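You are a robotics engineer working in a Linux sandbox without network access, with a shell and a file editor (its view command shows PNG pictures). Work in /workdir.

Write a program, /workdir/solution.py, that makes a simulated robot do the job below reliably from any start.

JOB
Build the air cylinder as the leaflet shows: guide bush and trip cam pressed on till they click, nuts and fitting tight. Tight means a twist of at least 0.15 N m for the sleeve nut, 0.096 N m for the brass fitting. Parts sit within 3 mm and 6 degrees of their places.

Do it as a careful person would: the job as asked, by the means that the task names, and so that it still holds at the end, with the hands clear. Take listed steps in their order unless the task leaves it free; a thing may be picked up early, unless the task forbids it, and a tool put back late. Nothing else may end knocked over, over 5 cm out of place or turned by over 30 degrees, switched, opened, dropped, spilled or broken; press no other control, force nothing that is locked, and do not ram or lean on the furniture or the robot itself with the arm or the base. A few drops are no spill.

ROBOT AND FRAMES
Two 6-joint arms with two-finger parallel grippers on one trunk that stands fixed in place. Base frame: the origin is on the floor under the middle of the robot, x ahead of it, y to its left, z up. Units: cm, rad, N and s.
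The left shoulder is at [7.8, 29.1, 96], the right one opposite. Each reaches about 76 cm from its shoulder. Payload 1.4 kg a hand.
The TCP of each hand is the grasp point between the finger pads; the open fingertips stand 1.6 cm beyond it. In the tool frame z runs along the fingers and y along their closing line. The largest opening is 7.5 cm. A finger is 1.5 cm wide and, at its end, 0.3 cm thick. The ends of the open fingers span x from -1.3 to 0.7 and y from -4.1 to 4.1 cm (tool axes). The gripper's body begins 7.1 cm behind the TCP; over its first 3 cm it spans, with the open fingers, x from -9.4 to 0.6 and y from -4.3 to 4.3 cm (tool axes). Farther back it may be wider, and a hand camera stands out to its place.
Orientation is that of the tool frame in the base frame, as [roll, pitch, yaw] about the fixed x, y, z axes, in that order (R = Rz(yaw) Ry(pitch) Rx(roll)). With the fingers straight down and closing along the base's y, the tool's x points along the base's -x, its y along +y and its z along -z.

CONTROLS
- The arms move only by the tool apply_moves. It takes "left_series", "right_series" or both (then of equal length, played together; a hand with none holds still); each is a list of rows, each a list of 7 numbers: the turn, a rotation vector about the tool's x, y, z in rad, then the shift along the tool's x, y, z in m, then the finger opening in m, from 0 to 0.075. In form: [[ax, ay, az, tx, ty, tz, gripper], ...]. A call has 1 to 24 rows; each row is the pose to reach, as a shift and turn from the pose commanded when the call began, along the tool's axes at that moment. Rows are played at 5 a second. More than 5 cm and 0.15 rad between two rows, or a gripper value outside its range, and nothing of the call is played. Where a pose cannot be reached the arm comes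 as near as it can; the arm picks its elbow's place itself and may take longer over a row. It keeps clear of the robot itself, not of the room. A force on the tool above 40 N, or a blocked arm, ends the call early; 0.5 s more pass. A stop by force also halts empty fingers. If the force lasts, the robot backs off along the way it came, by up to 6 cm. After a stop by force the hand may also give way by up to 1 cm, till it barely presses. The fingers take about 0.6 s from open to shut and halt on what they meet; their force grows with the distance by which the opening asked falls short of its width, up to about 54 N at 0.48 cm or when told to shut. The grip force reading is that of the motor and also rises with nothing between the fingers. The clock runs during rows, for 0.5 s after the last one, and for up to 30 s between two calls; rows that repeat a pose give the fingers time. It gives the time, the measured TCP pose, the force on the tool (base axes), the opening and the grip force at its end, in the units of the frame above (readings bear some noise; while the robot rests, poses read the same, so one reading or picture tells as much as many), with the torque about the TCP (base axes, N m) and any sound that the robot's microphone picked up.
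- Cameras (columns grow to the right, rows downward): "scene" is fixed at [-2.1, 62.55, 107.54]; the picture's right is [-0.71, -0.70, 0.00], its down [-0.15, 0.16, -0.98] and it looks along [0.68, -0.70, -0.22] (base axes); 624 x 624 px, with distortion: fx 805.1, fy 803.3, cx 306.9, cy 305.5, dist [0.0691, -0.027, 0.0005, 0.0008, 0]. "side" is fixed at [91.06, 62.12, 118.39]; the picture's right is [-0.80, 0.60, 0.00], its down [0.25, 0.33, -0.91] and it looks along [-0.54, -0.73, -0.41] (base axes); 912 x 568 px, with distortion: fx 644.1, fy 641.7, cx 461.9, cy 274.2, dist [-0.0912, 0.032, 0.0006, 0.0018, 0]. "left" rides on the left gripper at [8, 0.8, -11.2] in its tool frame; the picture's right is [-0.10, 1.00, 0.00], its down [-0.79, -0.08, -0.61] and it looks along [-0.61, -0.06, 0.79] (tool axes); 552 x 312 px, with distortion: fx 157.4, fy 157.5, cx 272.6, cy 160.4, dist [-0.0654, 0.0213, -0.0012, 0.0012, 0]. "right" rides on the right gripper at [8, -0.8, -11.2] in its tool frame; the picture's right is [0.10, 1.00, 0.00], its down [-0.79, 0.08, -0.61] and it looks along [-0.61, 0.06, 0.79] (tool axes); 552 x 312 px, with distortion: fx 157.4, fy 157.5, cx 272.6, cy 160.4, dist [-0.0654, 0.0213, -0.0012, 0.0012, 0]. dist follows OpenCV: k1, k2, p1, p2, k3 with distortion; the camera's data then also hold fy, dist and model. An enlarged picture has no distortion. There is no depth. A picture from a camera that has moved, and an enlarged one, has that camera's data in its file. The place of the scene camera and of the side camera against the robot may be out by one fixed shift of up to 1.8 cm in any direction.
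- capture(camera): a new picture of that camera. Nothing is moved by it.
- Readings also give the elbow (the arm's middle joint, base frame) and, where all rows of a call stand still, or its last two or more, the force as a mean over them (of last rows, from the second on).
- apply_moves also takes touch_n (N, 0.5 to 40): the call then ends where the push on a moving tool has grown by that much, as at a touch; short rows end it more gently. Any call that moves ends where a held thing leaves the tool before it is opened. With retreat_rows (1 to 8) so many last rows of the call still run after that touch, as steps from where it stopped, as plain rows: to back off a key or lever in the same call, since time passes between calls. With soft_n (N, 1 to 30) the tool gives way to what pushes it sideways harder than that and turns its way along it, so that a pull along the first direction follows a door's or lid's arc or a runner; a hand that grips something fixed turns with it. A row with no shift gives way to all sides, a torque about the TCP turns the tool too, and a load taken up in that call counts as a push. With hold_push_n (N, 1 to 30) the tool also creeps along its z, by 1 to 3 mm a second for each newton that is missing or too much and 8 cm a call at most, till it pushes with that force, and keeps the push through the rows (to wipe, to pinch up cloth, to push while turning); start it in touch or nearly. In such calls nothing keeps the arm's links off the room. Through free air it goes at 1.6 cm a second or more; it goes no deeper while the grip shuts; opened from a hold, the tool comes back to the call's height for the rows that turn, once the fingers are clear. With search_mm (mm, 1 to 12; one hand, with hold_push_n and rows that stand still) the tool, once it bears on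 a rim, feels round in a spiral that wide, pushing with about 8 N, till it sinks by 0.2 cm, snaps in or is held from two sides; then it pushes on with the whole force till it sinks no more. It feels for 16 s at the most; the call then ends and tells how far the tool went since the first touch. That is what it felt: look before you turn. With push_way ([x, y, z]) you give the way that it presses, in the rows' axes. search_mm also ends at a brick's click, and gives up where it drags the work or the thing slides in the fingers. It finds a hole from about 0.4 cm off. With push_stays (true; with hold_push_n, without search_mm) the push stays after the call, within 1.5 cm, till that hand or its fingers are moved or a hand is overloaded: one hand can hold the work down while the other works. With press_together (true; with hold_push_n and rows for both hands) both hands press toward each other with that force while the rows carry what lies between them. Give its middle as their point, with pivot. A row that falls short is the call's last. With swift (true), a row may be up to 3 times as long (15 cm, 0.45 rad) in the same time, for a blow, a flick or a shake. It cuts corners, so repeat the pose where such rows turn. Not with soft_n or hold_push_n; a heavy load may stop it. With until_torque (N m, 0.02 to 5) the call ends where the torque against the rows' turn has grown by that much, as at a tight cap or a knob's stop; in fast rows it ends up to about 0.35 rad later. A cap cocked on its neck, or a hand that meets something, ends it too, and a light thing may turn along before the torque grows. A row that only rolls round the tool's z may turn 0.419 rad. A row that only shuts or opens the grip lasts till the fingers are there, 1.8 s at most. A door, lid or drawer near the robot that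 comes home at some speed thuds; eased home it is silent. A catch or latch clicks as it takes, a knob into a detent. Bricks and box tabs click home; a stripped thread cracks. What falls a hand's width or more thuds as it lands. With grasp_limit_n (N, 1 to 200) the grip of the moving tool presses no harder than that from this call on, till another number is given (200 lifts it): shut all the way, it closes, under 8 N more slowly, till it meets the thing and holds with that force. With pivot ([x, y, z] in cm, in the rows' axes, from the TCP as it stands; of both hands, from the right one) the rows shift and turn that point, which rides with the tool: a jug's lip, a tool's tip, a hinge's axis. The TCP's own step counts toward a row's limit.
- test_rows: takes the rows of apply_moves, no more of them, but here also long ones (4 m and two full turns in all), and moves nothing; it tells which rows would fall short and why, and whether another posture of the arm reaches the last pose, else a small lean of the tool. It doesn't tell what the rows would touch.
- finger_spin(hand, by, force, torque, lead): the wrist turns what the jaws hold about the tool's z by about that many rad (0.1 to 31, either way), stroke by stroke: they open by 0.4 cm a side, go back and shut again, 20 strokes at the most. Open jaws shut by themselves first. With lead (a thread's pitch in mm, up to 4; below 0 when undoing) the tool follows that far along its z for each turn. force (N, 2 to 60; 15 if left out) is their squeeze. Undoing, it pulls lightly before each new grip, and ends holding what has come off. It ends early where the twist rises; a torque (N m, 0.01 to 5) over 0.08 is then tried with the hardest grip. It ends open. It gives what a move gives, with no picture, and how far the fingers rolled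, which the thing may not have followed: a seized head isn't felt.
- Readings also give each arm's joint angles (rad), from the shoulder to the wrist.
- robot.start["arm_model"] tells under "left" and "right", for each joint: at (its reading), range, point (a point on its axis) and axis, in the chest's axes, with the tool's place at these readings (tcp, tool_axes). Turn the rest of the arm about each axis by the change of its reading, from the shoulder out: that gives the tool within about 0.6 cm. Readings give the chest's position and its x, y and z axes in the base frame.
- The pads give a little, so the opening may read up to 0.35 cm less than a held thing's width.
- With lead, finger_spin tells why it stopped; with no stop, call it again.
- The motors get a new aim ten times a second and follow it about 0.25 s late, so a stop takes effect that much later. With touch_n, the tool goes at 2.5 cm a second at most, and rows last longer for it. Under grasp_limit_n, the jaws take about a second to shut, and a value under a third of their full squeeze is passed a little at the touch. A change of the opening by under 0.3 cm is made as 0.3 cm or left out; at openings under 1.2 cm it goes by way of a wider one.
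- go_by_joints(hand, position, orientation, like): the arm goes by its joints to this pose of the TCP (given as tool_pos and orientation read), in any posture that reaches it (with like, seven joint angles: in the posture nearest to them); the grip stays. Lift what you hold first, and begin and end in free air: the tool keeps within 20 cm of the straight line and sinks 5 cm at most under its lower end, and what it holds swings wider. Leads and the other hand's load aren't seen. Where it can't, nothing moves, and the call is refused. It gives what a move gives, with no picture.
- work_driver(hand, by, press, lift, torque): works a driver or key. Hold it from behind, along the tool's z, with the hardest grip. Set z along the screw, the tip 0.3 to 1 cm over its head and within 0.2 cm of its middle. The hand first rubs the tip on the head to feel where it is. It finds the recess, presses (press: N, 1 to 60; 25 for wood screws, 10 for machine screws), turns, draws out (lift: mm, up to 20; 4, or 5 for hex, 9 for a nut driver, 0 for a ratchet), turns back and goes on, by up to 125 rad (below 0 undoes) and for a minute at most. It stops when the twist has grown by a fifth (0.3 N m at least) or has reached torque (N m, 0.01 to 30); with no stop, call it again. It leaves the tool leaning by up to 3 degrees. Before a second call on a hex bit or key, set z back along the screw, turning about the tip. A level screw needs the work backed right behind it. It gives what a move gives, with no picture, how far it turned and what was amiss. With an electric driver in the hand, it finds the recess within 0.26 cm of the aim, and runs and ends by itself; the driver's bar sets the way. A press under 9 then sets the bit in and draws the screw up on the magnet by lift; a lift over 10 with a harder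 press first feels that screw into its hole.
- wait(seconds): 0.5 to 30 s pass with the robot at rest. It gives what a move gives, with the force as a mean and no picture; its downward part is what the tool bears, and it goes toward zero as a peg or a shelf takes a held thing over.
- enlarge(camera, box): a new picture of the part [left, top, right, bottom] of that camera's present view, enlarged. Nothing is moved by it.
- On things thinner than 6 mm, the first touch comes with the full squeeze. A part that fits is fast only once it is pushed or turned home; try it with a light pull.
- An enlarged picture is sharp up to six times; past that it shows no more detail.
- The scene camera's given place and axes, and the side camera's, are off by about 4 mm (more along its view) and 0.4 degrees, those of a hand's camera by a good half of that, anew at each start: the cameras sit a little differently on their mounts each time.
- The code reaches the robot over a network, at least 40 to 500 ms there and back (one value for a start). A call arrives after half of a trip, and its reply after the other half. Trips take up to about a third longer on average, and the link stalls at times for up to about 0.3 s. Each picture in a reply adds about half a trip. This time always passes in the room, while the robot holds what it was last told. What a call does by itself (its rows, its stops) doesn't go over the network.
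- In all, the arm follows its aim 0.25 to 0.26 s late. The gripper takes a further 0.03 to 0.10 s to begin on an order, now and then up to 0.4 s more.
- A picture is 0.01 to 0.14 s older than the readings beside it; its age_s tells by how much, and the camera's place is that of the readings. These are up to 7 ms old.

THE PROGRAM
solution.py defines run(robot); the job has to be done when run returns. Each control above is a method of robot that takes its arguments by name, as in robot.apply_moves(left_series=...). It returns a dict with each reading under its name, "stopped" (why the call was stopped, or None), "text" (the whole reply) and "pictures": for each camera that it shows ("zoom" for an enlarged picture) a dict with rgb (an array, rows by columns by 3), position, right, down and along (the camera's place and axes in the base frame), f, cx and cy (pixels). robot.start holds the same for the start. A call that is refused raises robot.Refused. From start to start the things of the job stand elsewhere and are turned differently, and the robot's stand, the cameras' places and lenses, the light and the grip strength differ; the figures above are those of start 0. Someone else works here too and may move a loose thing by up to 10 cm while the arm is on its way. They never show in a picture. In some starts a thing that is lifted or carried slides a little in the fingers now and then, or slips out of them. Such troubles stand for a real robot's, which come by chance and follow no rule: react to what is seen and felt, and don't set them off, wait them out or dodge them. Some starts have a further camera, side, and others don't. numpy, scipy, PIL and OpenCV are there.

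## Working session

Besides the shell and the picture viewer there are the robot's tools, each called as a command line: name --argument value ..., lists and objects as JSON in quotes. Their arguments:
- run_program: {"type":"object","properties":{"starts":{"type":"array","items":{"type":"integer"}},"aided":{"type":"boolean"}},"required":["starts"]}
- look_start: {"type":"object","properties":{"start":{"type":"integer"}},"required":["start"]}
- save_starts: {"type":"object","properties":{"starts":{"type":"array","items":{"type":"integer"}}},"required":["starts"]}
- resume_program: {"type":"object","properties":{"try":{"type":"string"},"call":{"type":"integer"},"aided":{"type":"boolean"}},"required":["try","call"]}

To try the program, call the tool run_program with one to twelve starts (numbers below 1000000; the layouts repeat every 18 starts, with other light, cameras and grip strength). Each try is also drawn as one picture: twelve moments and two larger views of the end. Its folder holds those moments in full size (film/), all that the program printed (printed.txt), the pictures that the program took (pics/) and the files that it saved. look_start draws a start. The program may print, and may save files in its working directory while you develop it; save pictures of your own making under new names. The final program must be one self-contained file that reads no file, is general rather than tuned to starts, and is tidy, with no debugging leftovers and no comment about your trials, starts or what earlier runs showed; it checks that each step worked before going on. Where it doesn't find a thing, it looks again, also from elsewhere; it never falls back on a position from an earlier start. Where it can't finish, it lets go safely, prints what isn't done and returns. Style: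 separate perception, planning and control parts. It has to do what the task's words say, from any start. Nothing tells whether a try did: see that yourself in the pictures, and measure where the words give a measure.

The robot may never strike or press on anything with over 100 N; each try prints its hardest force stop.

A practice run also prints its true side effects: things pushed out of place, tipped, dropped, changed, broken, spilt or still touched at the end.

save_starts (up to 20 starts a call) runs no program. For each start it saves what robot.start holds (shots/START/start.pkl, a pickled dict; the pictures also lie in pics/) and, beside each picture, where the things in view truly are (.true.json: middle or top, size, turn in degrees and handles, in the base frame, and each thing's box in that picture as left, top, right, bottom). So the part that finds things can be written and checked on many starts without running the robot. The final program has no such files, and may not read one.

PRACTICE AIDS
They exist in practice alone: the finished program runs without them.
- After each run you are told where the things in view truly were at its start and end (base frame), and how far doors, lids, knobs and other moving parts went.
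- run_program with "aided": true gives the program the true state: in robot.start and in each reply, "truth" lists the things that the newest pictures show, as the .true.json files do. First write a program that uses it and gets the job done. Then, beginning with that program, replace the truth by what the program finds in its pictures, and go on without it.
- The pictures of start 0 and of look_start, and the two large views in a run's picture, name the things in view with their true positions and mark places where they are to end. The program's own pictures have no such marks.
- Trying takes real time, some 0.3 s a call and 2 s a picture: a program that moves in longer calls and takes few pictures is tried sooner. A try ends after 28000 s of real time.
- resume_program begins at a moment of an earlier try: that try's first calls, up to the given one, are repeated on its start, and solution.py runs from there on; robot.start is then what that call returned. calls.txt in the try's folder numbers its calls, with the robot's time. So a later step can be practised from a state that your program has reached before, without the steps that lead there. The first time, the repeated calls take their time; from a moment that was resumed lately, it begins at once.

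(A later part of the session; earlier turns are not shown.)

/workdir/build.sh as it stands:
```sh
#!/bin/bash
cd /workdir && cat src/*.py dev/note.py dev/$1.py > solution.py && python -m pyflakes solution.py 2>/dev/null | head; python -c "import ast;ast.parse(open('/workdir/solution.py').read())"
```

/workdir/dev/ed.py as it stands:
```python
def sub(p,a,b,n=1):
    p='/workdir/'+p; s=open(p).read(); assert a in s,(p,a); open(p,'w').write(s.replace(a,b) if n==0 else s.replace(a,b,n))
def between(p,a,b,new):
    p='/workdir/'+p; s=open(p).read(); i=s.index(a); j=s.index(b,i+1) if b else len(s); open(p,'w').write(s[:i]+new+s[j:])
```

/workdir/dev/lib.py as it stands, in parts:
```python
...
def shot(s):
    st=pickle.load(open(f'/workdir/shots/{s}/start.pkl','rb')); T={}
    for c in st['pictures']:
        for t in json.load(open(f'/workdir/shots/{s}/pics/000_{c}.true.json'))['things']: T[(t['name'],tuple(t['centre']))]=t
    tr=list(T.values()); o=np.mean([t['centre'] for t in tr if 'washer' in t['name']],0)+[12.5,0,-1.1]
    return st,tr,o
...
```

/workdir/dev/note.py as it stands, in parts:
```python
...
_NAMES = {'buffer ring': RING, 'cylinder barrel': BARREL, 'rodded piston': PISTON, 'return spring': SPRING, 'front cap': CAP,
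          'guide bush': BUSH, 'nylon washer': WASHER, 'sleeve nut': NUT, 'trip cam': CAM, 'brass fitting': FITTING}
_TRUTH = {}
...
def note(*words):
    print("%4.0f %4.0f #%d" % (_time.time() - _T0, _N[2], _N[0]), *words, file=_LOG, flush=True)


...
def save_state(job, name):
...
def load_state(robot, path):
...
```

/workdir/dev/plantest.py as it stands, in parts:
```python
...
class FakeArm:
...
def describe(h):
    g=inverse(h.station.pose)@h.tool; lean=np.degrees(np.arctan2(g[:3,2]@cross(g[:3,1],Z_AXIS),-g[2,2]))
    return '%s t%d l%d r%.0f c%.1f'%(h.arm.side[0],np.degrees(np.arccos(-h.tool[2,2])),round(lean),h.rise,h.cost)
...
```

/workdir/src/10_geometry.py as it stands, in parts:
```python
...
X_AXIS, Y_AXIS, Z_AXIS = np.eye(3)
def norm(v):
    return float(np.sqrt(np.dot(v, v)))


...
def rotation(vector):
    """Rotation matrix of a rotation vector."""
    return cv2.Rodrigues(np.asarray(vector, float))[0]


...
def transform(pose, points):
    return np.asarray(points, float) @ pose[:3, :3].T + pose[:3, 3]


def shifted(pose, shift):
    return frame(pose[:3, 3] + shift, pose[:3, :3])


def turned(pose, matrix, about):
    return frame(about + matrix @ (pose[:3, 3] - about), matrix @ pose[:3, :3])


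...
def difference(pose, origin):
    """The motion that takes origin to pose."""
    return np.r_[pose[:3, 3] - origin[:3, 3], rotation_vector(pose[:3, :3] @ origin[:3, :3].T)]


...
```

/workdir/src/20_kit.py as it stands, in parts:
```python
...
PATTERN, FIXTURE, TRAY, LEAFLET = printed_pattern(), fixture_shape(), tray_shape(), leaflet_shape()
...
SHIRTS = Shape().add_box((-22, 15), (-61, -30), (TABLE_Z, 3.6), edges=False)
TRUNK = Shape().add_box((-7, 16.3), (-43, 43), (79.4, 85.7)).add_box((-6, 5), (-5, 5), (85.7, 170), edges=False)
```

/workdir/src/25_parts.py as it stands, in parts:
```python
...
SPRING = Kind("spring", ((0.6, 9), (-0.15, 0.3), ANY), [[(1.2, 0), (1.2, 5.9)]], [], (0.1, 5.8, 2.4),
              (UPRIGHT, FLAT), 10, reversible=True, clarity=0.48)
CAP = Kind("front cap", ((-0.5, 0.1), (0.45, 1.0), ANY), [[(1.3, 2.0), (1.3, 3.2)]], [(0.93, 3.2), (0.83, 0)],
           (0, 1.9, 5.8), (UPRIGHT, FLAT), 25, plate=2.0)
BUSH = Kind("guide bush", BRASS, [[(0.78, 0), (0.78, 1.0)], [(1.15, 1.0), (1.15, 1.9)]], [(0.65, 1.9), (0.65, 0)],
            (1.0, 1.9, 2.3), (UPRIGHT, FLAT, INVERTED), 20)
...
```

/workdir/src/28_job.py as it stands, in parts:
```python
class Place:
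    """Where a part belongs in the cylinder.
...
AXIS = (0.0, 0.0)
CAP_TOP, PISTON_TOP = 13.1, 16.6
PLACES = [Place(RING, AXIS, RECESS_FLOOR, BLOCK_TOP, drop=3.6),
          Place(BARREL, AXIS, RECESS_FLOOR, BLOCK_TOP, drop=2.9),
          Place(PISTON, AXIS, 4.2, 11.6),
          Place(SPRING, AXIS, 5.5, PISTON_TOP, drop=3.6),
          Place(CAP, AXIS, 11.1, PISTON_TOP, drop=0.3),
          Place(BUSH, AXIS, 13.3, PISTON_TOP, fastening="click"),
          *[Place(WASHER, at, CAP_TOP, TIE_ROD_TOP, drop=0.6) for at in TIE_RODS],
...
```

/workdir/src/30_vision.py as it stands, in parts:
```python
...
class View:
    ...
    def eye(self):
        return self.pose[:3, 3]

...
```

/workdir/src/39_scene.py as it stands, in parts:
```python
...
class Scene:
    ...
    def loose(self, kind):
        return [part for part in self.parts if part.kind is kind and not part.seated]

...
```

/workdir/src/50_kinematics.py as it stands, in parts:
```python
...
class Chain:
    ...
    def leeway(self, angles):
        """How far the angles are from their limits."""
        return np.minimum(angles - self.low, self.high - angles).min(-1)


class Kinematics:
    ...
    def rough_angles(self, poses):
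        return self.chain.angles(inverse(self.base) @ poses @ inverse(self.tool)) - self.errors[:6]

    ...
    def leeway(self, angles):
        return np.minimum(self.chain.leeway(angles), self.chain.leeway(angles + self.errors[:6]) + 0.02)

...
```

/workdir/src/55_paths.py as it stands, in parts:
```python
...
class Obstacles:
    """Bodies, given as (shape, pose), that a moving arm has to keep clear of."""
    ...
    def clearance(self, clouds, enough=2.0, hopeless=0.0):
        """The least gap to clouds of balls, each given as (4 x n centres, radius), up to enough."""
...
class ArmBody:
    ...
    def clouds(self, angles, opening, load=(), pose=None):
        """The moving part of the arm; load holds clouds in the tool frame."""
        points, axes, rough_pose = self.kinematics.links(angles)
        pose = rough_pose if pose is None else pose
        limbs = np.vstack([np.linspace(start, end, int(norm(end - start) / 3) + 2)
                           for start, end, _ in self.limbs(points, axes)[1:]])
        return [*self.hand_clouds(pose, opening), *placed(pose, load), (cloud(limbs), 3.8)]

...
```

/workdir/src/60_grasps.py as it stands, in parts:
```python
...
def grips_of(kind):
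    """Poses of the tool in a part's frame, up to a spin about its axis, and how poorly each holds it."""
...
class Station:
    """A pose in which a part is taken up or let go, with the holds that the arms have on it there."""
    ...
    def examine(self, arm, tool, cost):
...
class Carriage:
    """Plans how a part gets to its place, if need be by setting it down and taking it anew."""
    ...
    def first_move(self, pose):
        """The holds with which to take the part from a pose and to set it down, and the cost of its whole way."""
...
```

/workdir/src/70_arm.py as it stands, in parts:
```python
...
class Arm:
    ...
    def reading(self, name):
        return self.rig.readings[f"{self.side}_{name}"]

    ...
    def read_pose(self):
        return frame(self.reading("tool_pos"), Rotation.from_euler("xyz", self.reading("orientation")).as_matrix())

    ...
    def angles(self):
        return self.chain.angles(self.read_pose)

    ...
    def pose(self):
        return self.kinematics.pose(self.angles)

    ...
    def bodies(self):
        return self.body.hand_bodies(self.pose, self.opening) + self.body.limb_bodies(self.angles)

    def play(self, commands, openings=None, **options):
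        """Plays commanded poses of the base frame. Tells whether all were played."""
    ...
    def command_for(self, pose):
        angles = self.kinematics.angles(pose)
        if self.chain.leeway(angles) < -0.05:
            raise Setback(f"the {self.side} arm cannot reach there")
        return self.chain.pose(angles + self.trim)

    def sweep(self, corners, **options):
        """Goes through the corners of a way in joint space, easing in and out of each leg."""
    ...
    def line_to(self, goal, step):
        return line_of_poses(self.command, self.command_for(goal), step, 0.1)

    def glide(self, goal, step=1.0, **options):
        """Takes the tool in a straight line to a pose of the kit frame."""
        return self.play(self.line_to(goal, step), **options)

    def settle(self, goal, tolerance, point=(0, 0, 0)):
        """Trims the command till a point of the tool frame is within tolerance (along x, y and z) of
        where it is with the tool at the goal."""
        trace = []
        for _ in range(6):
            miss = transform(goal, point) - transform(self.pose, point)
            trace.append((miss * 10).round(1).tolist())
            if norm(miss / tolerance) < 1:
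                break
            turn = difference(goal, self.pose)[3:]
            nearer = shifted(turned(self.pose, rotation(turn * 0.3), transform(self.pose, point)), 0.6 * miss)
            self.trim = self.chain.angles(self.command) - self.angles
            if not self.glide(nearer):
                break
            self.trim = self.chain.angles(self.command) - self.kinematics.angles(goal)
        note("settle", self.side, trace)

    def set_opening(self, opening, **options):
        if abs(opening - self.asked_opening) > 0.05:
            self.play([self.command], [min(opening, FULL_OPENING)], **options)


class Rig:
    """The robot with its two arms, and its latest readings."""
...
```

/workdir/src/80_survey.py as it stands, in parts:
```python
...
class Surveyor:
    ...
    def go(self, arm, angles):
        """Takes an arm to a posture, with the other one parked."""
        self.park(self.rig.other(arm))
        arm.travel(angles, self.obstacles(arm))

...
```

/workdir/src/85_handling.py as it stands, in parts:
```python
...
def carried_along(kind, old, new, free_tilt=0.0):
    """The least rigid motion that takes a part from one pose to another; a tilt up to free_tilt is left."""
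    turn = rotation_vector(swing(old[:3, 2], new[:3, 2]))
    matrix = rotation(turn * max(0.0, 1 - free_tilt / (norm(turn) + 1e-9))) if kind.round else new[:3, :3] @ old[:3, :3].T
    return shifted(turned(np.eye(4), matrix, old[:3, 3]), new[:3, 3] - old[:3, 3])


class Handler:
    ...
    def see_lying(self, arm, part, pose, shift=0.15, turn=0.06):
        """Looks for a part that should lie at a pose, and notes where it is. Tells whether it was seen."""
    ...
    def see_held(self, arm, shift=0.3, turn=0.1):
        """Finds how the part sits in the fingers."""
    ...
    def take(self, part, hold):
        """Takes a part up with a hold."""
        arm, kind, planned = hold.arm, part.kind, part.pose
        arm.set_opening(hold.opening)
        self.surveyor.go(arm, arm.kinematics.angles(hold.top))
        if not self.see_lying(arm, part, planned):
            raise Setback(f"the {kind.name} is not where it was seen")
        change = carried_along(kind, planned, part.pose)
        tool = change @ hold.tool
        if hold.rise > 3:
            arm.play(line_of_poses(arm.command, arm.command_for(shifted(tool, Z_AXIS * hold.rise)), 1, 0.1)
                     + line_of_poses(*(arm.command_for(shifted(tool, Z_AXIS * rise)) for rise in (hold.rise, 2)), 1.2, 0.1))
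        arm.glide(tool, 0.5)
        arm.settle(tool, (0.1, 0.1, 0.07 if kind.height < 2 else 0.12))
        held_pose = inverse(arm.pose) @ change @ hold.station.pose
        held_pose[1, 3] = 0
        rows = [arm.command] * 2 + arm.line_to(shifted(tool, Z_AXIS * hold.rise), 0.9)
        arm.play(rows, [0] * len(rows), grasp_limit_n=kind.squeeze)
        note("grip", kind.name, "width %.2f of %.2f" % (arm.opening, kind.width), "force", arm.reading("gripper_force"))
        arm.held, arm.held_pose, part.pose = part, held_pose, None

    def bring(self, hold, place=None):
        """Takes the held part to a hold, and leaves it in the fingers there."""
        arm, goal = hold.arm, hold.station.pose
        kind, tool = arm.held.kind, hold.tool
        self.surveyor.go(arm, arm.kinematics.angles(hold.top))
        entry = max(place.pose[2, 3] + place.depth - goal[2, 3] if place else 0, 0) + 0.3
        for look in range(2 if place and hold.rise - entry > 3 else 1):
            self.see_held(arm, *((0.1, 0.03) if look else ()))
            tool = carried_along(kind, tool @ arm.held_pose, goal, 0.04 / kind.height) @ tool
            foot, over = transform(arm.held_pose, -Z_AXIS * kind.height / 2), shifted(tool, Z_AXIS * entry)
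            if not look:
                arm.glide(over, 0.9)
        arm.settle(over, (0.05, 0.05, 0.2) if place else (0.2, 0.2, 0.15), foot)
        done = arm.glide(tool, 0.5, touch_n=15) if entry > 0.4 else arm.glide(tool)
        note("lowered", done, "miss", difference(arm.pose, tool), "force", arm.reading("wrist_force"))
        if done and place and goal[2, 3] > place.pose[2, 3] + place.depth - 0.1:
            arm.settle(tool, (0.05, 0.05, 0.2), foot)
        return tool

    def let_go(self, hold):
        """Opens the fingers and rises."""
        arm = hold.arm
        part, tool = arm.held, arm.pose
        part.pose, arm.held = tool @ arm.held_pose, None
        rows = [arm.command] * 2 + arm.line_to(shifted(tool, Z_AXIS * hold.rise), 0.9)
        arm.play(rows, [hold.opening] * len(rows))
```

resume_program --try "012_start46" --call 315 --aided true

```text
start 46: the program ran to its end; ended at 672 s after 207 calls; force stops 0; side effects: none; picture: runs/014_start46/film.png
truly, at the start (base frame, cm): buffer ring middle [26.3, 22.9, 75.3], turned -67.0 degrees; cylinder barrel middle [47.7, 20.5, 79.0], turned 51.0 degrees; rodded piston middle [55.2, 12.4, 81.0], turned -20.0 degrees; return spring middle [25.0, 17.5, 77.8], turned 151.0 degrees; front cap middle [54.3, 0.0, 76.4], turned -88.0 degrees; nylon washer middle [31.6, 3.8, 75.9], turned -90.0 degrees; nylon washer middle [31.6, -1.4, 75.9], turned -90.0 degrees; nylon washer middle [31.6, -6.6, 75.9], turned -90.0 degrees; nylon washer middle [31.6, -11.8, 75.9], turned -90.0 degrees; guide bush middle [26.6, -1.0, 75.7], turned -6.0 degrees; sleeve nut middle [30.7, -29.4, 75.9], turned -12.0 degrees; sleeve nut middle [26.5, -10.0, 75.9], turned 90.0 degrees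; sleeve nut middle [44.0, -20.8, 75.9], turned -54.0 degrees; sleeve nut middle [26.3, -24.6, 75.9], turned -157.0 degrees; trip cam middle [52.7, -7.5, 76.0], turned 52.0 degrees; brass fitting middle [53.0, -18.3, 75.7], turned 149.0 degrees
truly, at the end (base frame, cm): buffer ring middle [44.1, -4.0, 78.5], turned -9.0 degrees; cylinder barrel middle [44.1, -3.9, 82.2], turned 154.0 degrees; rodded piston middle [44.1, -3.9, 85.2], turned 3.0 degrees; return spring middle [44.0, -3.9, 83.4], turned 20.0 degrees; front cap middle [44.1, -3.9, 87.6], turned -90.0 degrees; nylon washer middle [46.3, -1.7, 88.2], turned -30.0 degrees; nylon washer middle [46.3, -6.2, 88.2], turned 105.0 degrees; nylon washer middle [42.0, -1.8, 88.2], turned -46.0 degrees; nylon washer middle [41.9, -6.2, 88.2], turned -135.0 degrees; guide bush middle [44.1, -3.9, 89.2], turned -22.0 degrees; sleeve nut middle [30.8, -29.2, 75.9], turned 77.0 degrees; sleeve nut middle [26.8, -10.0, 75.9], turned 1.0 degrees; sleeve nut middle [44.1, -20.7, 75.9], turned 36.0 degrees; sleeve nut middle [26.2, -24.3, 75.9], turned 113.0 degrees; trip cam middle [52.7, -7.5, 76.0], turned 52.0 degrees; brass fitting middle [53.2, -18.0, 75.7], turned 60.0 degrees
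```

```bash
cd /workdir; d=$(ls -d runs/* | tail -1); echo $d; grep -v "find \| hand \|travel" $d/log.txt | sed 's/  */ /g' | cut -c1-250 | head -70
```

```text
runs/014_start46
 260 389 #315 PLAN spring 2.5 [r t20 l20 r2 c0.0 at [-19.1 21.5 2.9]] [r t20 l20 r10 c2.2 at [ 0. 0. 10.6]]
 273 409 #323 lying spring merit 0.75 n 894 [-0.012 -0.01 -0.072 -0.006 0.007 0.002] | at [-19.11 21.49 2.87] tilt 0.0 | true [-19.1 21.5 3. ] tilt 0
 276 417 #329 settle right [[0.4, -0.4, 3.0], [-0.7, -1.4, 2.0], [0.3, 0.9, 2.3], [0.7, 0.8, 2.3], [0.4, -1.8, -1.0], [0.5, -0.2, 0.0]]
 278 420 #330 grip spring width 2.34 of 2.40 force 12.1
 286 425 #335 held spring merit 0.70 n 674 [ 0.036 0.033 -0.035 -0.015 0.004 0.006] spread 0.003 | at [-0.28 0.32 20.75] tilt 1.3 | true [-0.3 0.3 20.7] tilt 1
 289 430 #338 settle right [[-0.7, 1.1, 2.5], [-0.9, -0.9, 0.5], [-0.1, 0.1, 0.1]]
 293 434 #339 lowered True miss [-0.057 0.043 0.136 -0.003 -0. -0.004] force [0.8, 0.7, 0.3]
 298 438 #344 lying spring merit 1.41 n 109 [ 0.126 0.262 -0.068 0.053 -0.12 0.001] | at [0.13 0.26 8.38] tilt 7.5 | true [-0.1 0.1 8.6] tilt 0
 298 438 #344 STATE 4
 299 438 #344 PLAN front cap 0.6 [r t39 l40 r10 c0.1 at [10.2 4. 1.6]] [r t40 l40 r7 c0.5 at [ 0. 0. 12.7]]
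 308 445 #350 lying front cap merit 0.70 n 2750 [ 0.001 0.017 0.006 0.001 -0.003 0.001] | at [10.19 4.02 1.6 ] tilt 0.1 | true [10.2 4. 1.6] tilt 0
 315 456 #358 settle right [[-2.3, 0.4, 0.1], [-1.3, 0.2, 0.9], [0.0, 0.2, 1.8], [1.5, 0.6, 1.7], [0.9, 0.5, 0.3], [-0.7, -0.1, -2.3]]
 319 461 #359 grip front cap width 5.80 of 5.80 force 20.8
 328 464 #364 held front cap merit 0.63 n 2614 [ 0.036 -0.172 0.004 0.008 0.003 0.007] spread 0.004 | at [ 0.33 -0.39 19.08] tilt 1.0 | true [ 0.3 -0.4 19.1] tilt 1
 332 470 #367 settle right [[-0.3, -0.6, -0.6], [0.8, -1.1, 0.2], [0.3, -0.3, -0.1]]
 335 473 #368 reply: stopped in row 12 (right hand): the force on the tool changed by as much as was asked; the commanded pose now lies on the row's line, as far along as the tool got {}
 335 473 #368 lowered False miss [-0.104 0.077 1.412 0.004 0.008 -0.001] force [-0.8, -1.0, -1.9]
 343 476 #373 lying front cap merit 0.67 n 2500 [-0.034 -0.031 0.096 -0.002 -0. -0.005] | at [-0.03 -0.03 12.8 ] tilt 0.1 | true [ 0. 0. 12.8] tilt 0
 343 476 #373 STATE 5
 343 476 #373 PLAN guide bush 2.0 [r t20 l-20 r2 c0.0 at [-17.5 3. 0.9]] [r t19 l-20 r5 c1.4 at [ 0. 0. 14.2]]
 353 489 #380 lying guide bush merit 0.82 n 776 [-0.002 -0.02 -0. -0.015 -0.002 -0. ] | at [-17.5 2.98 0.93] tilt 1.0 | true [-17.5 3. 0.9] tilt 0
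 356 496 #385 settle right [[0.3, -0.9, 1.3], [0.9, 0.1, 1.7], [-0.1, -0.7, 0.7], [-1.1, -0.3, -0.5], [-0.4, -0.4, -0.0]]
 359 498 #386 grip guide bush width 2.24 of 2.30 force 16.0
 368 503 #391 held guide bush merit 0.94 n 605 [ 0.051 0.038 0.015 -0.018 0.022 -0.006] spread 0.003 | at [ 0.15 0.04 18.92] tilt 1.3 | true [ 0.2 0. 18.9] tilt 1
 373 511 #398 settle right [[-0.9, -0.5, 2.0], [-1.0, -0.0, 1.6], [-0.5, -0.3, 1.6], [1.0, 0.1, -0.8], [0.8, 0.2, -0.1], [-0.5, -0.4, -0.2]]
 376 513 #399 lowered True miss [ 0.042 -0.003 0.247 0.001 0.005 0.001] force [1.5, 0.1, 2.5]
 381 515 #400 pressed 10 foot 13.37 [1.4, -2.4, 9.8] _gripper_force: 50.1 | right_joint angles: [0.408, 0.637, 0.0, 1.36, 1.028, 1.211, 1.653] | right_elbow: [22.3, -22.99, 117.19] | right joints allow a turn about the tool's z of: [0.349, -3.84] | c
 386 517 #401 reply: None {'heard': 'snap'}
 386 517 #401 pressed 20 foot 13.01 [-0.7, -8.2, 20.5] 50.0 | right_joint angles: [0.401, 0.641, 0.0, 1.377, 1.007, 1.185, 1.648] | right_elbow: [22.4, -23.02, 117.19] | right joints allow a turn about the tool's z of: [0.349, -3.84] | chest position
 391 520 #402 pressed 30 foot 12.27 [0.6, -14.1, 28.0] pper_force: 49.9 | right_joint angles: [0.394, 0.654, 0.0, 1.396, 0.991, 1.157, 1.639] | right_elbow: [22.69, -23.01, 116.9] | right joints allow a turn about the tool's z of: [0.349, -3.84] | ch
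 396 520 #406 held guide bush merit 0.92 n 37 [-0.561 0.01 0.786 0.003 -0.105 0.002] spread 0.128 | at [-0.39 0.09 12.28] tilt 1.0 | true [ 0. 0.1 14.4] tilt 0
 405 524 #411 lying guide bush merit 1.05 n 383 [-0.048 -0.045 0.116 -0.017 0.017 -0. ] | at [-0.05 -0.05 14.37] tilt 1.4 | true [ 0. 0.1 14.4] tilt 0
 405 524 #411 STATE 6
 407 524 #411 PLAN washer 2.8 [l t29 l-30 r4 c1.1 at [-12.5 7.8 1.1]] [l t29 l-30 r4 c1.6 at [ 2.2 2.2 13.9]]
 416 536 #418 lying washer merit 1.05 n 374 [-0.004 -0.001 -0.022 0.026 -0.017 0. ] | at [-12.5 7.8 1.08] tilt 1.8 | true [-12.5 7.8 1.1] tilt 0
 421 544 #425 settle left [[0.5, 0.2, -3.0], [0.5, -0.1, -1.7], [1.2, -0.7, 0.2], [1.1, -0.6, 0.4], [-1.5, 0.9, -0.4], [0.1, 0.5, 0.3]]
 423 547 #426 grip washer width 1.53 of 1.60 force 13.5
 434 554 #433 held washer merit 0.76 n 226 [-0.085 0.032 -0.026 -0.006 0.155 -0.004] spread 0.004 | at [ 2.05 2.11 18.12] tilt 8.8 | true [ 2.1 2.2 18.2] tilt 2
 440 562 #439 settle left [[0.2, -0.1, -3.4], [0.4, -0.5, -0.1], [0.4, -0.5, -0.0], [-0.4, 0.4, -0.6], [-0.5, 0.6, -0.6], [0.1, -0.4, 0.5]]
 442 563 #440 lowered True miss [-0.121 -0.057 0.232 -0.009 0.002 0.001] force [-0.6, -0.3, -0.1]
 448 565 #445 lying washer merit 0.89 n 225 [-0.013 -0.026 0.076 0.002 -0.029 0. ] | at [ 2.19 2.17 13.38] tilt 1.7 | true [ 2.2 2.3 13.4] tilt 0
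 448 565 #445 STATE 7
 450 565 #445 PLAN washer 2.7 [r t9 l-10 r2 c1.1 at [-12.5 2.6 1.1]] [r t9 l-10 r4 c1.3 at [ 2.2 -2.2 13.9]]
 461 581 #453 lying washer merit 1.03 n 383 [-0.003 -0.008 -0.022 0.026 -0.01 -0. ] | at [-12.5 2.59 1.08] tilt 1.6 | true [-12.5 2.6 1.1] tilt 0
 463 586 #457 settle right [[-1.3, 1.9, -0.7], [0.3, 1.1, 2.0], [-0.1, 0.5, 1.2], [-0.7, 0.1, -0.1]]
 465 588 #458 grip washer width 1.53 of 1.60 force 10.4
 476 596 #464 held washer merit 0.82 n 264 [-0.071 -0.001 0.078 0.026 -0.006 0.005] spread 0.004 | at [ 2.16 -2.31 17.71] tilt 1.0 | true [ 2.2 -2.2 17.7] tilt 2
 477 598 #465 settle right [[0.3, -0.2, 0.7]]
 479 600 #466 lowered True miss [-0.103 -0.118 -0.116 -0.004 -0. 0.004] force [3.3, 1.4, -0.3]
 485 602 #471 lying washer merit 0.93 n 232 [-0.034 -0.08 0.1 0.012 -0.009 0. ] | at [ 2.17 -2.28 13.4 ] tilt 0.9 | true [ 2.2 -2.2 13.4] tilt 0
 485 602 #471 STATE 8
 489 602 #471 PLAN washer 2.7 [l t20 l20 r2 c1.1 at [-12.5 -2.6 1.1]] [l t20 l20 r4 c1.4 at [-2.2 2.2 13.9]]
 500 618 #478 lying washer merit 0.98 n 391 [ 0. 0.023 -0.019 -0.021 -0.001 -0. ] | at [-12.5 -2.58 1.08] tilt 1.2 | true [-12.5 -2.6 1.1] tilt 0
 501 621 #480 settle left [[2.0, -2.0, 0.0], [0.1, 0.4, -0.6]]
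 504 624 #481 grip washer width 1.54 of 1.60 force 0.1
 512 627 #486 held washer merit 0.94 n 248 [ 0.046 0.046 -0.141 0.002 0.06 -0.001] spread 0.006 | at [-2.42 2.23 17.97] tilt 3.2 | true [-2.4 2.2 18. ] tilt 1
 516 634 #491 settle left [[1.3, 0.3, -0.3], [0.8, 0.1, 0.2], [0.8, 0.1, 0.2], [0.6, -0.2, 0.6], [0.1, 0.3, 1.4]]
 517 635 #492 lowered True miss [ 0.005 -0. -0.035 0.002 -0.003 0.001] force [-1.7, 2.5, -0.8]
 522 637 #497 lying washer merit 0.91 n 280 [ 0.019 -0.006 0.083 0.016 -0.016 0. ] | at [-2.18 2.19 13.38] tilt 1.3 | true [-2.1 2.2 13.4] tilt 0
 522 637 #497 STATE 9
 525 637 #497 PLAN washer 2.5 [r t10 l10 r2 c1.1 at [-12.5 -7.8 1.1]] [r t10 l10 r4 c1.2 at [-2.2 -2.2 13.9]]
 537 651 #503 lying washer merit 1.02 n 394 [-0.001 0.001 -0.034 0.01 -0.004 0. ] | at [-12.5 -7.8 1.07] tilt 0.6 | true [-12.5 -7.8 1.1] tilt 0
 538 655 #506 settle right [[-0.5, 2.1, -0.1], [-0.2, 1.3, 0.8], [0.2, 0.2, 0.4]]
 542 658 #507 grip washer width 1.53 of 1.60 force 13.4
 550 662 #512 held washer merit 0.86 n 247 [ 0.028 -0.027 -0.029 -0.011 0.073 0.003] spread 0.005 | at [-1.97 -2.41 17.85] tilt 3.6 | true [-1.9 -2.3 17.9] tilt 0
 555 668 #516 settle right [[-0.6, 0.5, 0.8], [-0.7, -0.4, 0.9], [-0.7, -0.6, 0.6], [0.4, -0.0, 0.5]]
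 556 669 #517 lowered True miss [-0.108 -0.084 0.023 -0.003 -0. 0.004] force [0.2, 0.4, -0.1]
 562 671 #522 lying washer merit 1.12 n 92 [ 0.065 0.14 -0.343 0.031 -0.004 0.001] | at [-2.13 -2.06 12.96] tilt 1.8 | true [-2.2 -2.2 13.4] tilt 0
 562 671 #522 STATE 10
```

```bash
cd /workdir
cat > dev/e8.py <<'E'
def run(robot):
    rig = Rig(robot, np.zeros(3)); arm = rig.arms[0]
    rng = np.random.default_rng(1)
    for q in ([-0.5, 0.6, 1.3, 0.9, 0.2, 0.6], [-0.7, 0.3, 1.9, 0.9, -0.5, -1.2]):
        q = np.array(q)
        arm.sweep([arm.angles, q])
        base = arm.command
        def err(): return (10 * (arm.read_pose[:3, 3] - arm.command[:3, 3])).round(1)
        for rows, least in ((2, 0.012), (4, 0.012), (3, 0.0)):
            out = []
            for i in range(5):
                goal = shifted(base, rng.normal(size=3) * 0.08)
                g = arm.chain.angles(goal); d = arm.chain.angles(shifted(goal, Z_AXIS * 0.7)) - g
                d = np.where(d + 1e-3 > 0, 1, -1) * np.maximum(np.abs(d), least * np.array([0.7, 0.7, 1, 1.5, 1.5, 1.5]))
                arm.play([arm.chain.pose(g + d * s) for s in (1, 1, *np.linspace(1, 0, rows + 1)[1:])])
                out.append(err().tolist())
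            arm.play([shifted(goal, -Z_AXIS * z) for z in (0.2, 0.4)]); a = err()
            arm.play([shifted(goal, -Z_AXIS * z) for z in (0.6, 0.8, 1.0)])
            note(rows, least, out, "down", a, err())
E
./build.sh e8
```

```text
(no output)
```

run_program --starts '[52]' --aided true

```text
start 52: the program ran to its end; ended at 75 s after 44 calls; force stops 0; side effects: none; picture: runs/015_start52/film.png
truly, at the start (base frame, cm): buffer ring middle [65.8, 15.2, 75.3], turned 76.0 degrees; cylinder barrel middle [37.1, 17.3, 79.0], turned -41.0 degrees; rodded piston middle [65.0, 27.8, 81.0], turned -41.0 degrees; return spring middle [44.0, 20.6, 77.8], turned -149.0 degrees; front cap middle [51.2, 15.8, 76.4], turned 117.0 degrees; nylon washer middle [41.6, 8.8, 75.9], turned -90.0 degrees; nylon washer middle [41.6, 3.6, 75.9], turned -90.0 degrees; nylon washer middle [41.6, -1.6, 75.9], turned -90.0 degrees; nylon washer middle [41.6, -6.8, 75.9], turned -90.0 degrees; guide bush middle [35.1, 26.3, 75.7], turned -54.0 degrees; sleeve nut middle [34.2, -0.3, 75.9], turned -116.0 degrees; sleeve nut middle [36.0, -20.8, 75.9], turned 134.0 degrees; sleeve nut middle [66.3, -5.6, 75.9], turned 36.0 degrees; sleeve nut middle [45.3, -5.2, 75.9], turned 81.0 degrees; trip cam middle [63.8, -22.4, 76.0], turned 6.0 degrees; brass fitting middle [44.1, 14.9, 75.7], turned 46.0 degrees
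truly, at the end (base frame, cm): buffer ring middle [65.8, 15.2, 75.3], turned 76.0 degrees; cylinder barrel middle [37.1, 17.3, 79.0], turned -41.0 degrees; rodded piston middle [65.0, 27.8, 81.0], turned -41.0 degrees; return spring middle [44.0, 20.6, 77.8], turned -149.0 degrees; front cap middle [51.2, 15.8, 76.4], turned 117.0 degrees; nylon washer middle [41.6, 8.8, 75.9], turned -90.0 degrees; nylon washer middle [41.6, 3.6, 75.9], turned -90.0 degrees; nylon washer middle [41.6, -1.6, 75.9], turned -90.0 degrees; nylon washer middle [41.6, -6.8, 75.9], turned -90.0 degrees; guide bush middle [35.1, 26.3, 75.7], turned -54.0 degrees; sleeve nut middle [34.2, -0.3, 75.9], turned -116.0 degrees; sleeve nut middle [36.0, -20.8, 75.9], turned 134.0 degrees; sleeve nut middle [66.3, -5.6, 75.9], turned 36.0 degrees; sleeve nut middle [45.3, -5.2, 75.9], turned 81.0 degrees; trip cam middle [63.8, -22.4, 76.0], turned 6.0 degrees; brass fitting middle [44.1, 14.9, 75.7], turned 46.0 degrees
```

```bash
cd /workdir && cat runs/015_start52/log.txt | sed 's/  */ /g'
```

```text
 10 14 #8 2 0.012 [[-0.6, -0.6, 0.7], [-0.1, -0.0, 1.8], [0.7, 0.2, 0.5], [-0.2, 0.3, 0.2], [-0.3, -0.1, 1.4]] down [-0.5 -0.3 0.9] [-0.1 -0.5 1.1]
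 18 26 #15 4 0.012 [[0.1, -0.9, 0.7], [0.2, -0.8, 1.0], [-0.1, -0.4, 0.9], [-0.3, -0.3, 1.6], [-0.7, -0.3, 0.8]] down [ 0. -0.2 1.1] [ 0. -0.1 1.4]
 26 37 #22 3 0.0 [[-0.6, -0.8, 1.7], [-0.6, -0.3, 0.4], [-0.0, -0.1, -0.1], [-0.2, -0.6, 0.6], [-0.9, -0.5, -0.2]] down [-1.1 0.1 0. ] [-1.1 -0.5 1.7]
 35 51 #30 2 0.012 [[0.0, -0.1, 0.6], [0.5, -0.1, 1.1], [0.0, 0.0, 0.1], [-0.0, -0.1, 0.6], [-0.1, 0.0, 0.5]] down [-0.8 0.2 1. ] [-0.4 0.1 0.5]
 42 64 #37 4 0.012 [[-0.7, -0.5, 0.3], [-0.2, -0.0, 0.9], [0.2, 0.4, 0.7], [-0.0, 0.2, 1.7], [0.0, 0.0, 1.0]] down [-0.3 0.1 1. ] [-0.6 -0.2 0.5]
 49 75 #44 3 0.0 [[-0.2, -0.8, 1.0], [0.2, -0.6, 1.0], [0.1, 0.0, 0.7], [-0.0, -0.4, 0.8], [-0.1, -0.3, 1.9]] down [0.1 0.2 1.1] [ 0.2 -0. 0.8]
```

```bash
cd /workdir && python - <<'E'
exec(open('dev/ed.py').read())
sub('src/28_job.py',"CAP_TOP, PISTON_TOP = 13.1, 16.6","CAP_TOP, PISTON_TOP = 13.2, 16.6")
sub('src/28_job.py',"Place(CAP, AXIS, 11.1,","Place(CAP, AXIS, 11.2,")
sub('src/28_job.py',"Place(BUSH, AXIS, 13.3,","Place(BUSH, AXIS, 13.4,")
sub('src/28_job.py',"Place(SPRING, AXIS, 5.5,","Place(SPRING, AXIS, 5.6,")
between('src/70_arm.py',"    def settle(","    def set_opening",'''    def settle(self, goal, tolerance, point=(0, 0, 0)):
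        """Trims the command till a point of the tool frame is within tolerance (along x, y and z) of
        where it is with the tool at the goal. Each try comes from above, so that the joints' friction
        acts as it will on the way down."""
        trace = []
        for gain in (0.8, 0.6, 0.6, 0.5, 0.5):
            miss = transform(goal, point) - transform(self.pose, point)
            trace.append((miss * 10).round(1).tolist())
            if norm(miss / tolerance) < 1:
                break
            self.trim += self.kinematics.angles(shifted(goal, gain * miss)) - self.kinematics.angles(goal)
            if not self.play([self.command_for(shifted(goal, Z_AXIS * rise)) for rise in (0.5, 0.5, 0.25, 0)]):
                break
        note("settle", self.side, trace)

''')
sub('src/85_handling.py',"""        arm.glide(tool, 0.5)
        arm.settle(tool, (0.1, 0.1, 0.07 if kind.height < 2 else 0.12))""","""        arm.glide(shifted(tool, -Z_AXIS * 0.07), 0.5)
        arm.settle(tool, (0.12, 0.12, 0.09 if kind.height < 2 else 0.15))""")
sub('src/85_handling.py',"""            if not look:
                arm.glide(over, 0.9)
        arm.settle(over, (0.05, 0.05, 0.2) if place else (0.2, 0.2, 0.15), foot)""","""            arm.play([arm.command_for(shifted(over, Z_AXIS * rise)) for rise in (0.5, 0.25, 0)] if look else arm.line_to(over, 0.7))
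        arm.settle(over, (0.06, 0.06, 0.25) if place else (0.3, 0.3, 0.2), foot)""")
sub('src/85_handling.py',"arm.settle(tool, (0.05, 0.05, 0.2), foot)","arm.settle(tool, (0.06, 0.06, 0.25), foot)")
E
cat > src/62_turning.py <<'E'


def runs_of(flags):
    """The runs of true flags round a circle, as arrays of indices, the longest first."""
    order = (np.arange(len(flags)) + np.argmin(flags)) % len(flags)
    runs = [np.array(list(run)) for flag, run in itertools.groupby(order, key=lambda index: flags[index]) if flag]
    return sorted(runs, key=len, reverse=True)


class Stroke:
    """A way to screw a part on: the hold to come and go by, and how far (rad) the tool may turn from
    there about the part's axis, back and on."""

    PLAY, GAP = 0.45, 0.2

    def __init__(self, hold, back, on):
        self.hold, self.back, self.on = hold, back, on


def is_free(arm, tool, opening, room, gap):
    angles = arm.kinematics.rough_angles(tool)
    return (arm.kinematics.leeway(angles) > 0.06
            and room.clearance(arm.body.clouds(angles, opening, pose=tool), gap + 0.1, gap) > gap)


def best_stroke(place, arms, bodies):
    """The longest stroke with a firm grip on a part that is being screwed to its place, or None."""
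    kind, room = place.kind, Obstacles(bodies)
    grips, grip_costs = grips_of(kind)
    firm = grip_costs < 0.45
    grips, grip_costs = grips[firm], grip_costs[firm]
    station = Station(kind, place.pose, arms, room, grips, least_rise=place.depth - 0.5)
    entry = Station(kind, shifted(place.pose, Z_AXIS * place.depth), arms, room, grips[:1])
    opening, step = kind.width + 2 * Stroke.PLAY, kind.spins[1]
    reached = np.isfinite(station.guesses)
    hopes = reached.sum(2) - 8 * grip_costs
    best, best_worth = None, -np.inf
    for choice in zip(*np.unravel_index(np.argsort(-hopes, axis=None), hopes.shape)):
        if hopes[choice] <= best_worth + 0.5 or not reached[choice].any():
            break
        arm, tools = arms[choice[0]], station.tools[choice[1]]
        free = [flag and is_free(arm, tool, opening, room, Stroke.GAP) for flag, tool in zip(reached[choice], tools)]
        for run in runs_of(free)[:1]:
            worth = len(run) - 8 * grip_costs[choice[1]]
            for index in np.argsort(np.abs(np.arange(len(run)) - len(run) / 2)) if worth > best_worth and len(run) > 1 else ():
                hold = entry.examine(arm, shifted(tools[run[index]], Z_AXIS * place.depth), 0)
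                if hold:
                    best, best_worth = Stroke(hold, (len(run) - 1 - index) * step, index * step), worth
                    break
    return best
E
cat > /tmp/t.py <<'E'
sys_argv=None
exec(open('dev/plantest.py').read().split("def job")[0])
for s in (18,31,20,22,28,19):
    st,tr,o=shot(s%18); arms=[FakeArm(st,h,o) for h in('left','right')]; out=[]
    room=[(FIXTURE,np.eye(4)),(SHIRTS,np.eye(4)),*zip((TRUNK,TRAY,LEAFLET),ROOMS[s])]
    for i,pl in enumerate(PLACES):
        if pl.fastening not in (None,'click'):
            t0=time.time(); S=best_stroke(pl,arms,room+[(p.kind.shape,p.pose) for p in PLACES[:i]])
            out.append(S and '%s %d+%d %.1fs'%(describe(S.hold),np.degrees(S.back),np.degrees(S.on),time.time()-t0))
    print(s,o.round(0),out)
E
export OMP_NUM_THREADS=1; python /tmp/t.py
```

```text
18 [59.  1. 75.] ['r t50 l50 r2 c0.1 14+29 0.8s', 'l t50 l50 r2 c0.1 14+29 0.7s', 'l t90 l90 r2 c0.0 45+74 0.3s', 'r t59 l60 r2 c0.0 45+59 0.4s', 'r t59 l60 r4 c0.0 14+29 0.7s']
31 [ 59. -14.  75.] ['r t40 l40 r2 c0.1 14+45 0.5s', 'r t40 l40 r2 c0.0 45+45 0.4s', 'l t80 l80 r4 c0.0 45+45 0.4s', 'r t40 l40 r2 c0.0 45+74 0.4s', 'r t59 l60 r4 c0.0 14+14 0.6s']
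20 [54.  6. 75.] ['l t40 l40 r2 c0.0 45+59 0.6s', 'l t40 l40 r4 c0.0 29+45 0.6s', 'l t40 l40 r2 c0.0 59+74 0.5s', 'r t80 l80 r4 c0.0 45+74 0.3s', 'r t59 l60 r4 c0.0 14+29 0.8s']
22 [49.  1. 75.] ['l t40 l40 r2 c0.0 45+74 0.7s', 'r t40 l40 r2 c0.6 45+74 0.7s', 'l t40 l40 r2 c0.0 59+90 0.5s', 'r t50 l50 r2 c0.1 45+74 0.4s', 'r t29 l-30 r4 c0.0 14+14 1.5s']
28 [44. -4. 75.] ['r t29 l30 r2 c0.1 59+74 0.4s', 'r t40 l40 r2 c0.6 59+90 0.6s', 'r t40 l40 r2 c0.5 74+90 0.5s', 'r t20 l20 r2 c0.0 59+90 0.6s', 'r t19 l-20 r2 c0.7 14+45 1.7s']
19 [39. -4. 75.] ['r t40 l40 r2 c0.0 74+90 0.6s', 'r t40 l40 r2 c0.6 74+90 0.7s', 'l t20 l20 r2 c0.0 59+90 1.0s', 'r t29 l30 r2 c0.0 90+105 0.5s', 'r t19 l-20 r12 c0.1 14+45 2.1s']
```

```bash
cd /workdir && cat > dev/e9.py <<'E'
def truth_of(kind, near):
    ts = [t for t in _TRUTH["now"] if _NAMES.get(t["name"]) is kind]
    t = min(ts, key=lambda t: norm(t["centre"] - _TRUTH["origin"] - near))
    return "true %s yaw %s tilt %s" % ((t["centre"] - _TRUTH["origin"]).round(2), t.get("yaw"), t.get("tilt"))

def screw_test(job, place, strokes):
    H = job.handler
    part = next(p for p in job.scene.loose(place.kind))
    while True:
        cost, holds = Carriage(place, job.rig.arms, job.scene.bodies(without=part)).first_move(part.pose)
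        note("PLAN", place.kind.name, "%.1f" % cost, *map(describe, holds or []))
        source, target = holds
        final = norm(target.station.pose[:2, 3] - place.pose[:2, 3]) < 0.01
        H.take(part, source)
        if final: break
        H.bring(target); H.let_go(target); H.see_lying(target.arm, part, target.station.pose, 0.25, 0.1)
    arm, kind = target.arm, place.kind
    job.surveyor.go(arm, arm.kinematics.angles(target.top))
    H.see_held(arm)
    tool = carried_along(kind, target.tool @ arm.held_pose, place.pose, 0.01) @ target.tool
    foot = transform(arm.held_pose, -Z_AXIS * kind.height / 2)
    over = shifted(tool, Z_AXIS * (place.depth + 0.3))
    arm.glide(over, 0.7); arm.settle(over, (0.06, 0.06, 0.25), foot)
    for k in range(1, 9):
        goal = shifted(over, -Z_AXIS * 0.2 * k)
        arm.glide(goal)
        note("down: asked foot %.2f read foot %s" % (transform(goal, foot)[2], transform(arm.pose, foot)), arm.reading("wrist_force"), truth_of(kind, place.pose[:3, 3]))
        if arm.pose[2, 3] - goal[2, 3] > 0.35: break
    H.see_held(arm)
    arm.glide(shifted(arm.pose, -Z_AXIS * 0.05))
    H.let_go(target)
    H.see_lying(arm, part, part.pose, 0.2, 0.1)
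    save_state(job, "on")
    S = best_stroke(place, job.rig.arms, job.scene.bodies(without=part))
    note("stroke", describe(S.hold), S.back, S.on)
    arm, opening = S.hold.arm, kind.width + 0.9
    arm.set_opening(S.hold.opening)
    job.surveyor.go(arm, arm.kinematics.angles(S.hold.top))
    H.see_lying(arm, part, part.pose, 0.1, 0.05)
    centre = place.pose[:3, 3]
    height = part.pose[2, 3] - centre[2]
    def at(angle): return turned(shifted(S.hold.tool, Z_AXIS * (height - place.depth)), rotation(Z_AXIS * angle), centre)
    def arc(a, b, step): return [arm.command_for(at(x)) for x in np.linspace(a, b, int(abs(b - a) / step) + 2)[1:]]
    arm.glide(at(0), 0.6); arm.settle(at(0), (0.1, 0.1, 0.15))
    arm.play(arc(0, S.back, 0.14), [opening] * 30)
    for k in range(strokes):
        rows = [arm.command] + arc(S.back, -S.on, 0.14)
        arm.play(rows, [0] * len(rows), grasp_limit_n=10)
        note("turn", k, "miss", difference(arm.pose, at(-S.on)), "F", arm.reading("wrist_force"), "T", arm.reading("torque"), "w", arm.opening, truth_of(kind, centre))
        height = max(0, height - 0.1 * (S.back + S.on) / 6.28)
        rows = [arm.command] + arc(-S.on, S.back, 0.3)
        arm.play(rows, [opening] * len(rows), swift=True)
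    H.see_lying(arm, part, shifted(place.pose, Z_AXIS * height), 0.3, 0.05)
    save_state(job, "turned")

def run(robot):
    job = load_state(robot, '/workdir/runs/014_start46/state_10_522.pkl')
    screw_test(job, PLACES[12], 30)
E
./build.sh e9; tail -1 runs/014_start46/calls.txt; head -2 runs/014_start46/calls.txt
```

```text
522 671.8 s enlarge
1 3.8 s apply_moves
2 5.5 s apply_moves
```

resume_program --try "014_start46" --call 522 --aided true

```text
start 46: the program ran to its end; ended at 1017 s after 104 calls; force stops 0; side effects: none; picture: runs/016_start46/film.png
truly, at the start (base frame, cm): buffer ring middle [26.3, 22.9, 75.3], turned -67.0 degrees; cylinder barrel middle [47.7, 20.5, 79.0], turned 51.0 degrees; rodded piston middle [55.2, 12.4, 81.0], turned -20.0 degrees; return spring middle [25.0, 17.5, 77.8], turned 151.0 degrees; front cap middle [54.3, 0.0, 76.4], turned -88.0 degrees; nylon washer middle [31.6, 3.8, 75.9], turned -90.0 degrees; nylon washer middle [31.6, -1.4, 75.9], turned -90.0 degrees; nylon washer middle [31.6, -6.6, 75.9], turned -90.0 degrees; nylon washer middle [31.6, -11.8, 75.9], turned -90.0 degrees; guide bush middle [26.6, -1.0, 75.7], turned -6.0 degrees; sleeve nut middle [30.7, -29.4, 75.9], turned -12.0 degrees; sleeve nut middle [26.5, -10.0, 75.9], turned 90.0 degrees; sleeve nut middle [44.0, -20.8, 75.9], turned -54.0 degrees; sleeve nut middle [26.3, -24.6, 75.9], turned -157.0 degrees; trip cam middle [52.7, -7.5, 76.0], turned 52.0 degrees; brass fitting middle [53.0, -18.3, 75.7], turned 149.0 degrees
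truly, at the end (base frame, cm): buffer ring middle [44.1, -3.9, 78.5], turned -9.0 degrees; cylinder barrel middle [44.1, -3.9, 82.2], turned 154.0 degrees; rodded piston middle [44.1, -3.9, 85.2], turned 3.0 degrees; return spring middle [44.0, -3.8, 83.4], turned 21.0 degrees; front cap middle [44.1, -3.9, 87.6], turned -90.0 degrees; nylon washer middle [46.3, -1.7, 88.2], turned -30.0 degrees; nylon washer middle [31.6, -1.4, 75.9], turned -90.0 degrees; nylon washer middle [41.9, -1.8, 88.2], turned -4.0 degrees; nylon washer middle [31.6, -11.8, 75.9], turned -90.0 degrees; guide bush middle [26.6, -1.0, 75.7], turned -6.0 degrees; sleeve nut middle [36.3, 9.0, 75.8], turned 16.0 degrees; sleeve nut middle [26.8, -10.0, 75.9], turned 1.0 degrees; sleeve nut middle [44.1, -20.7, 75.9], turned 36.0 degrees; sleeve nut middle [26.2, -24.3, 75.9], turned 113.0 degrees; trip cam middle [52.7, -7.5, 76.0], turned 52.0 degrees; brass fitting middle [53.2, -18.0, 75.7], turned 60.0 degrees
```

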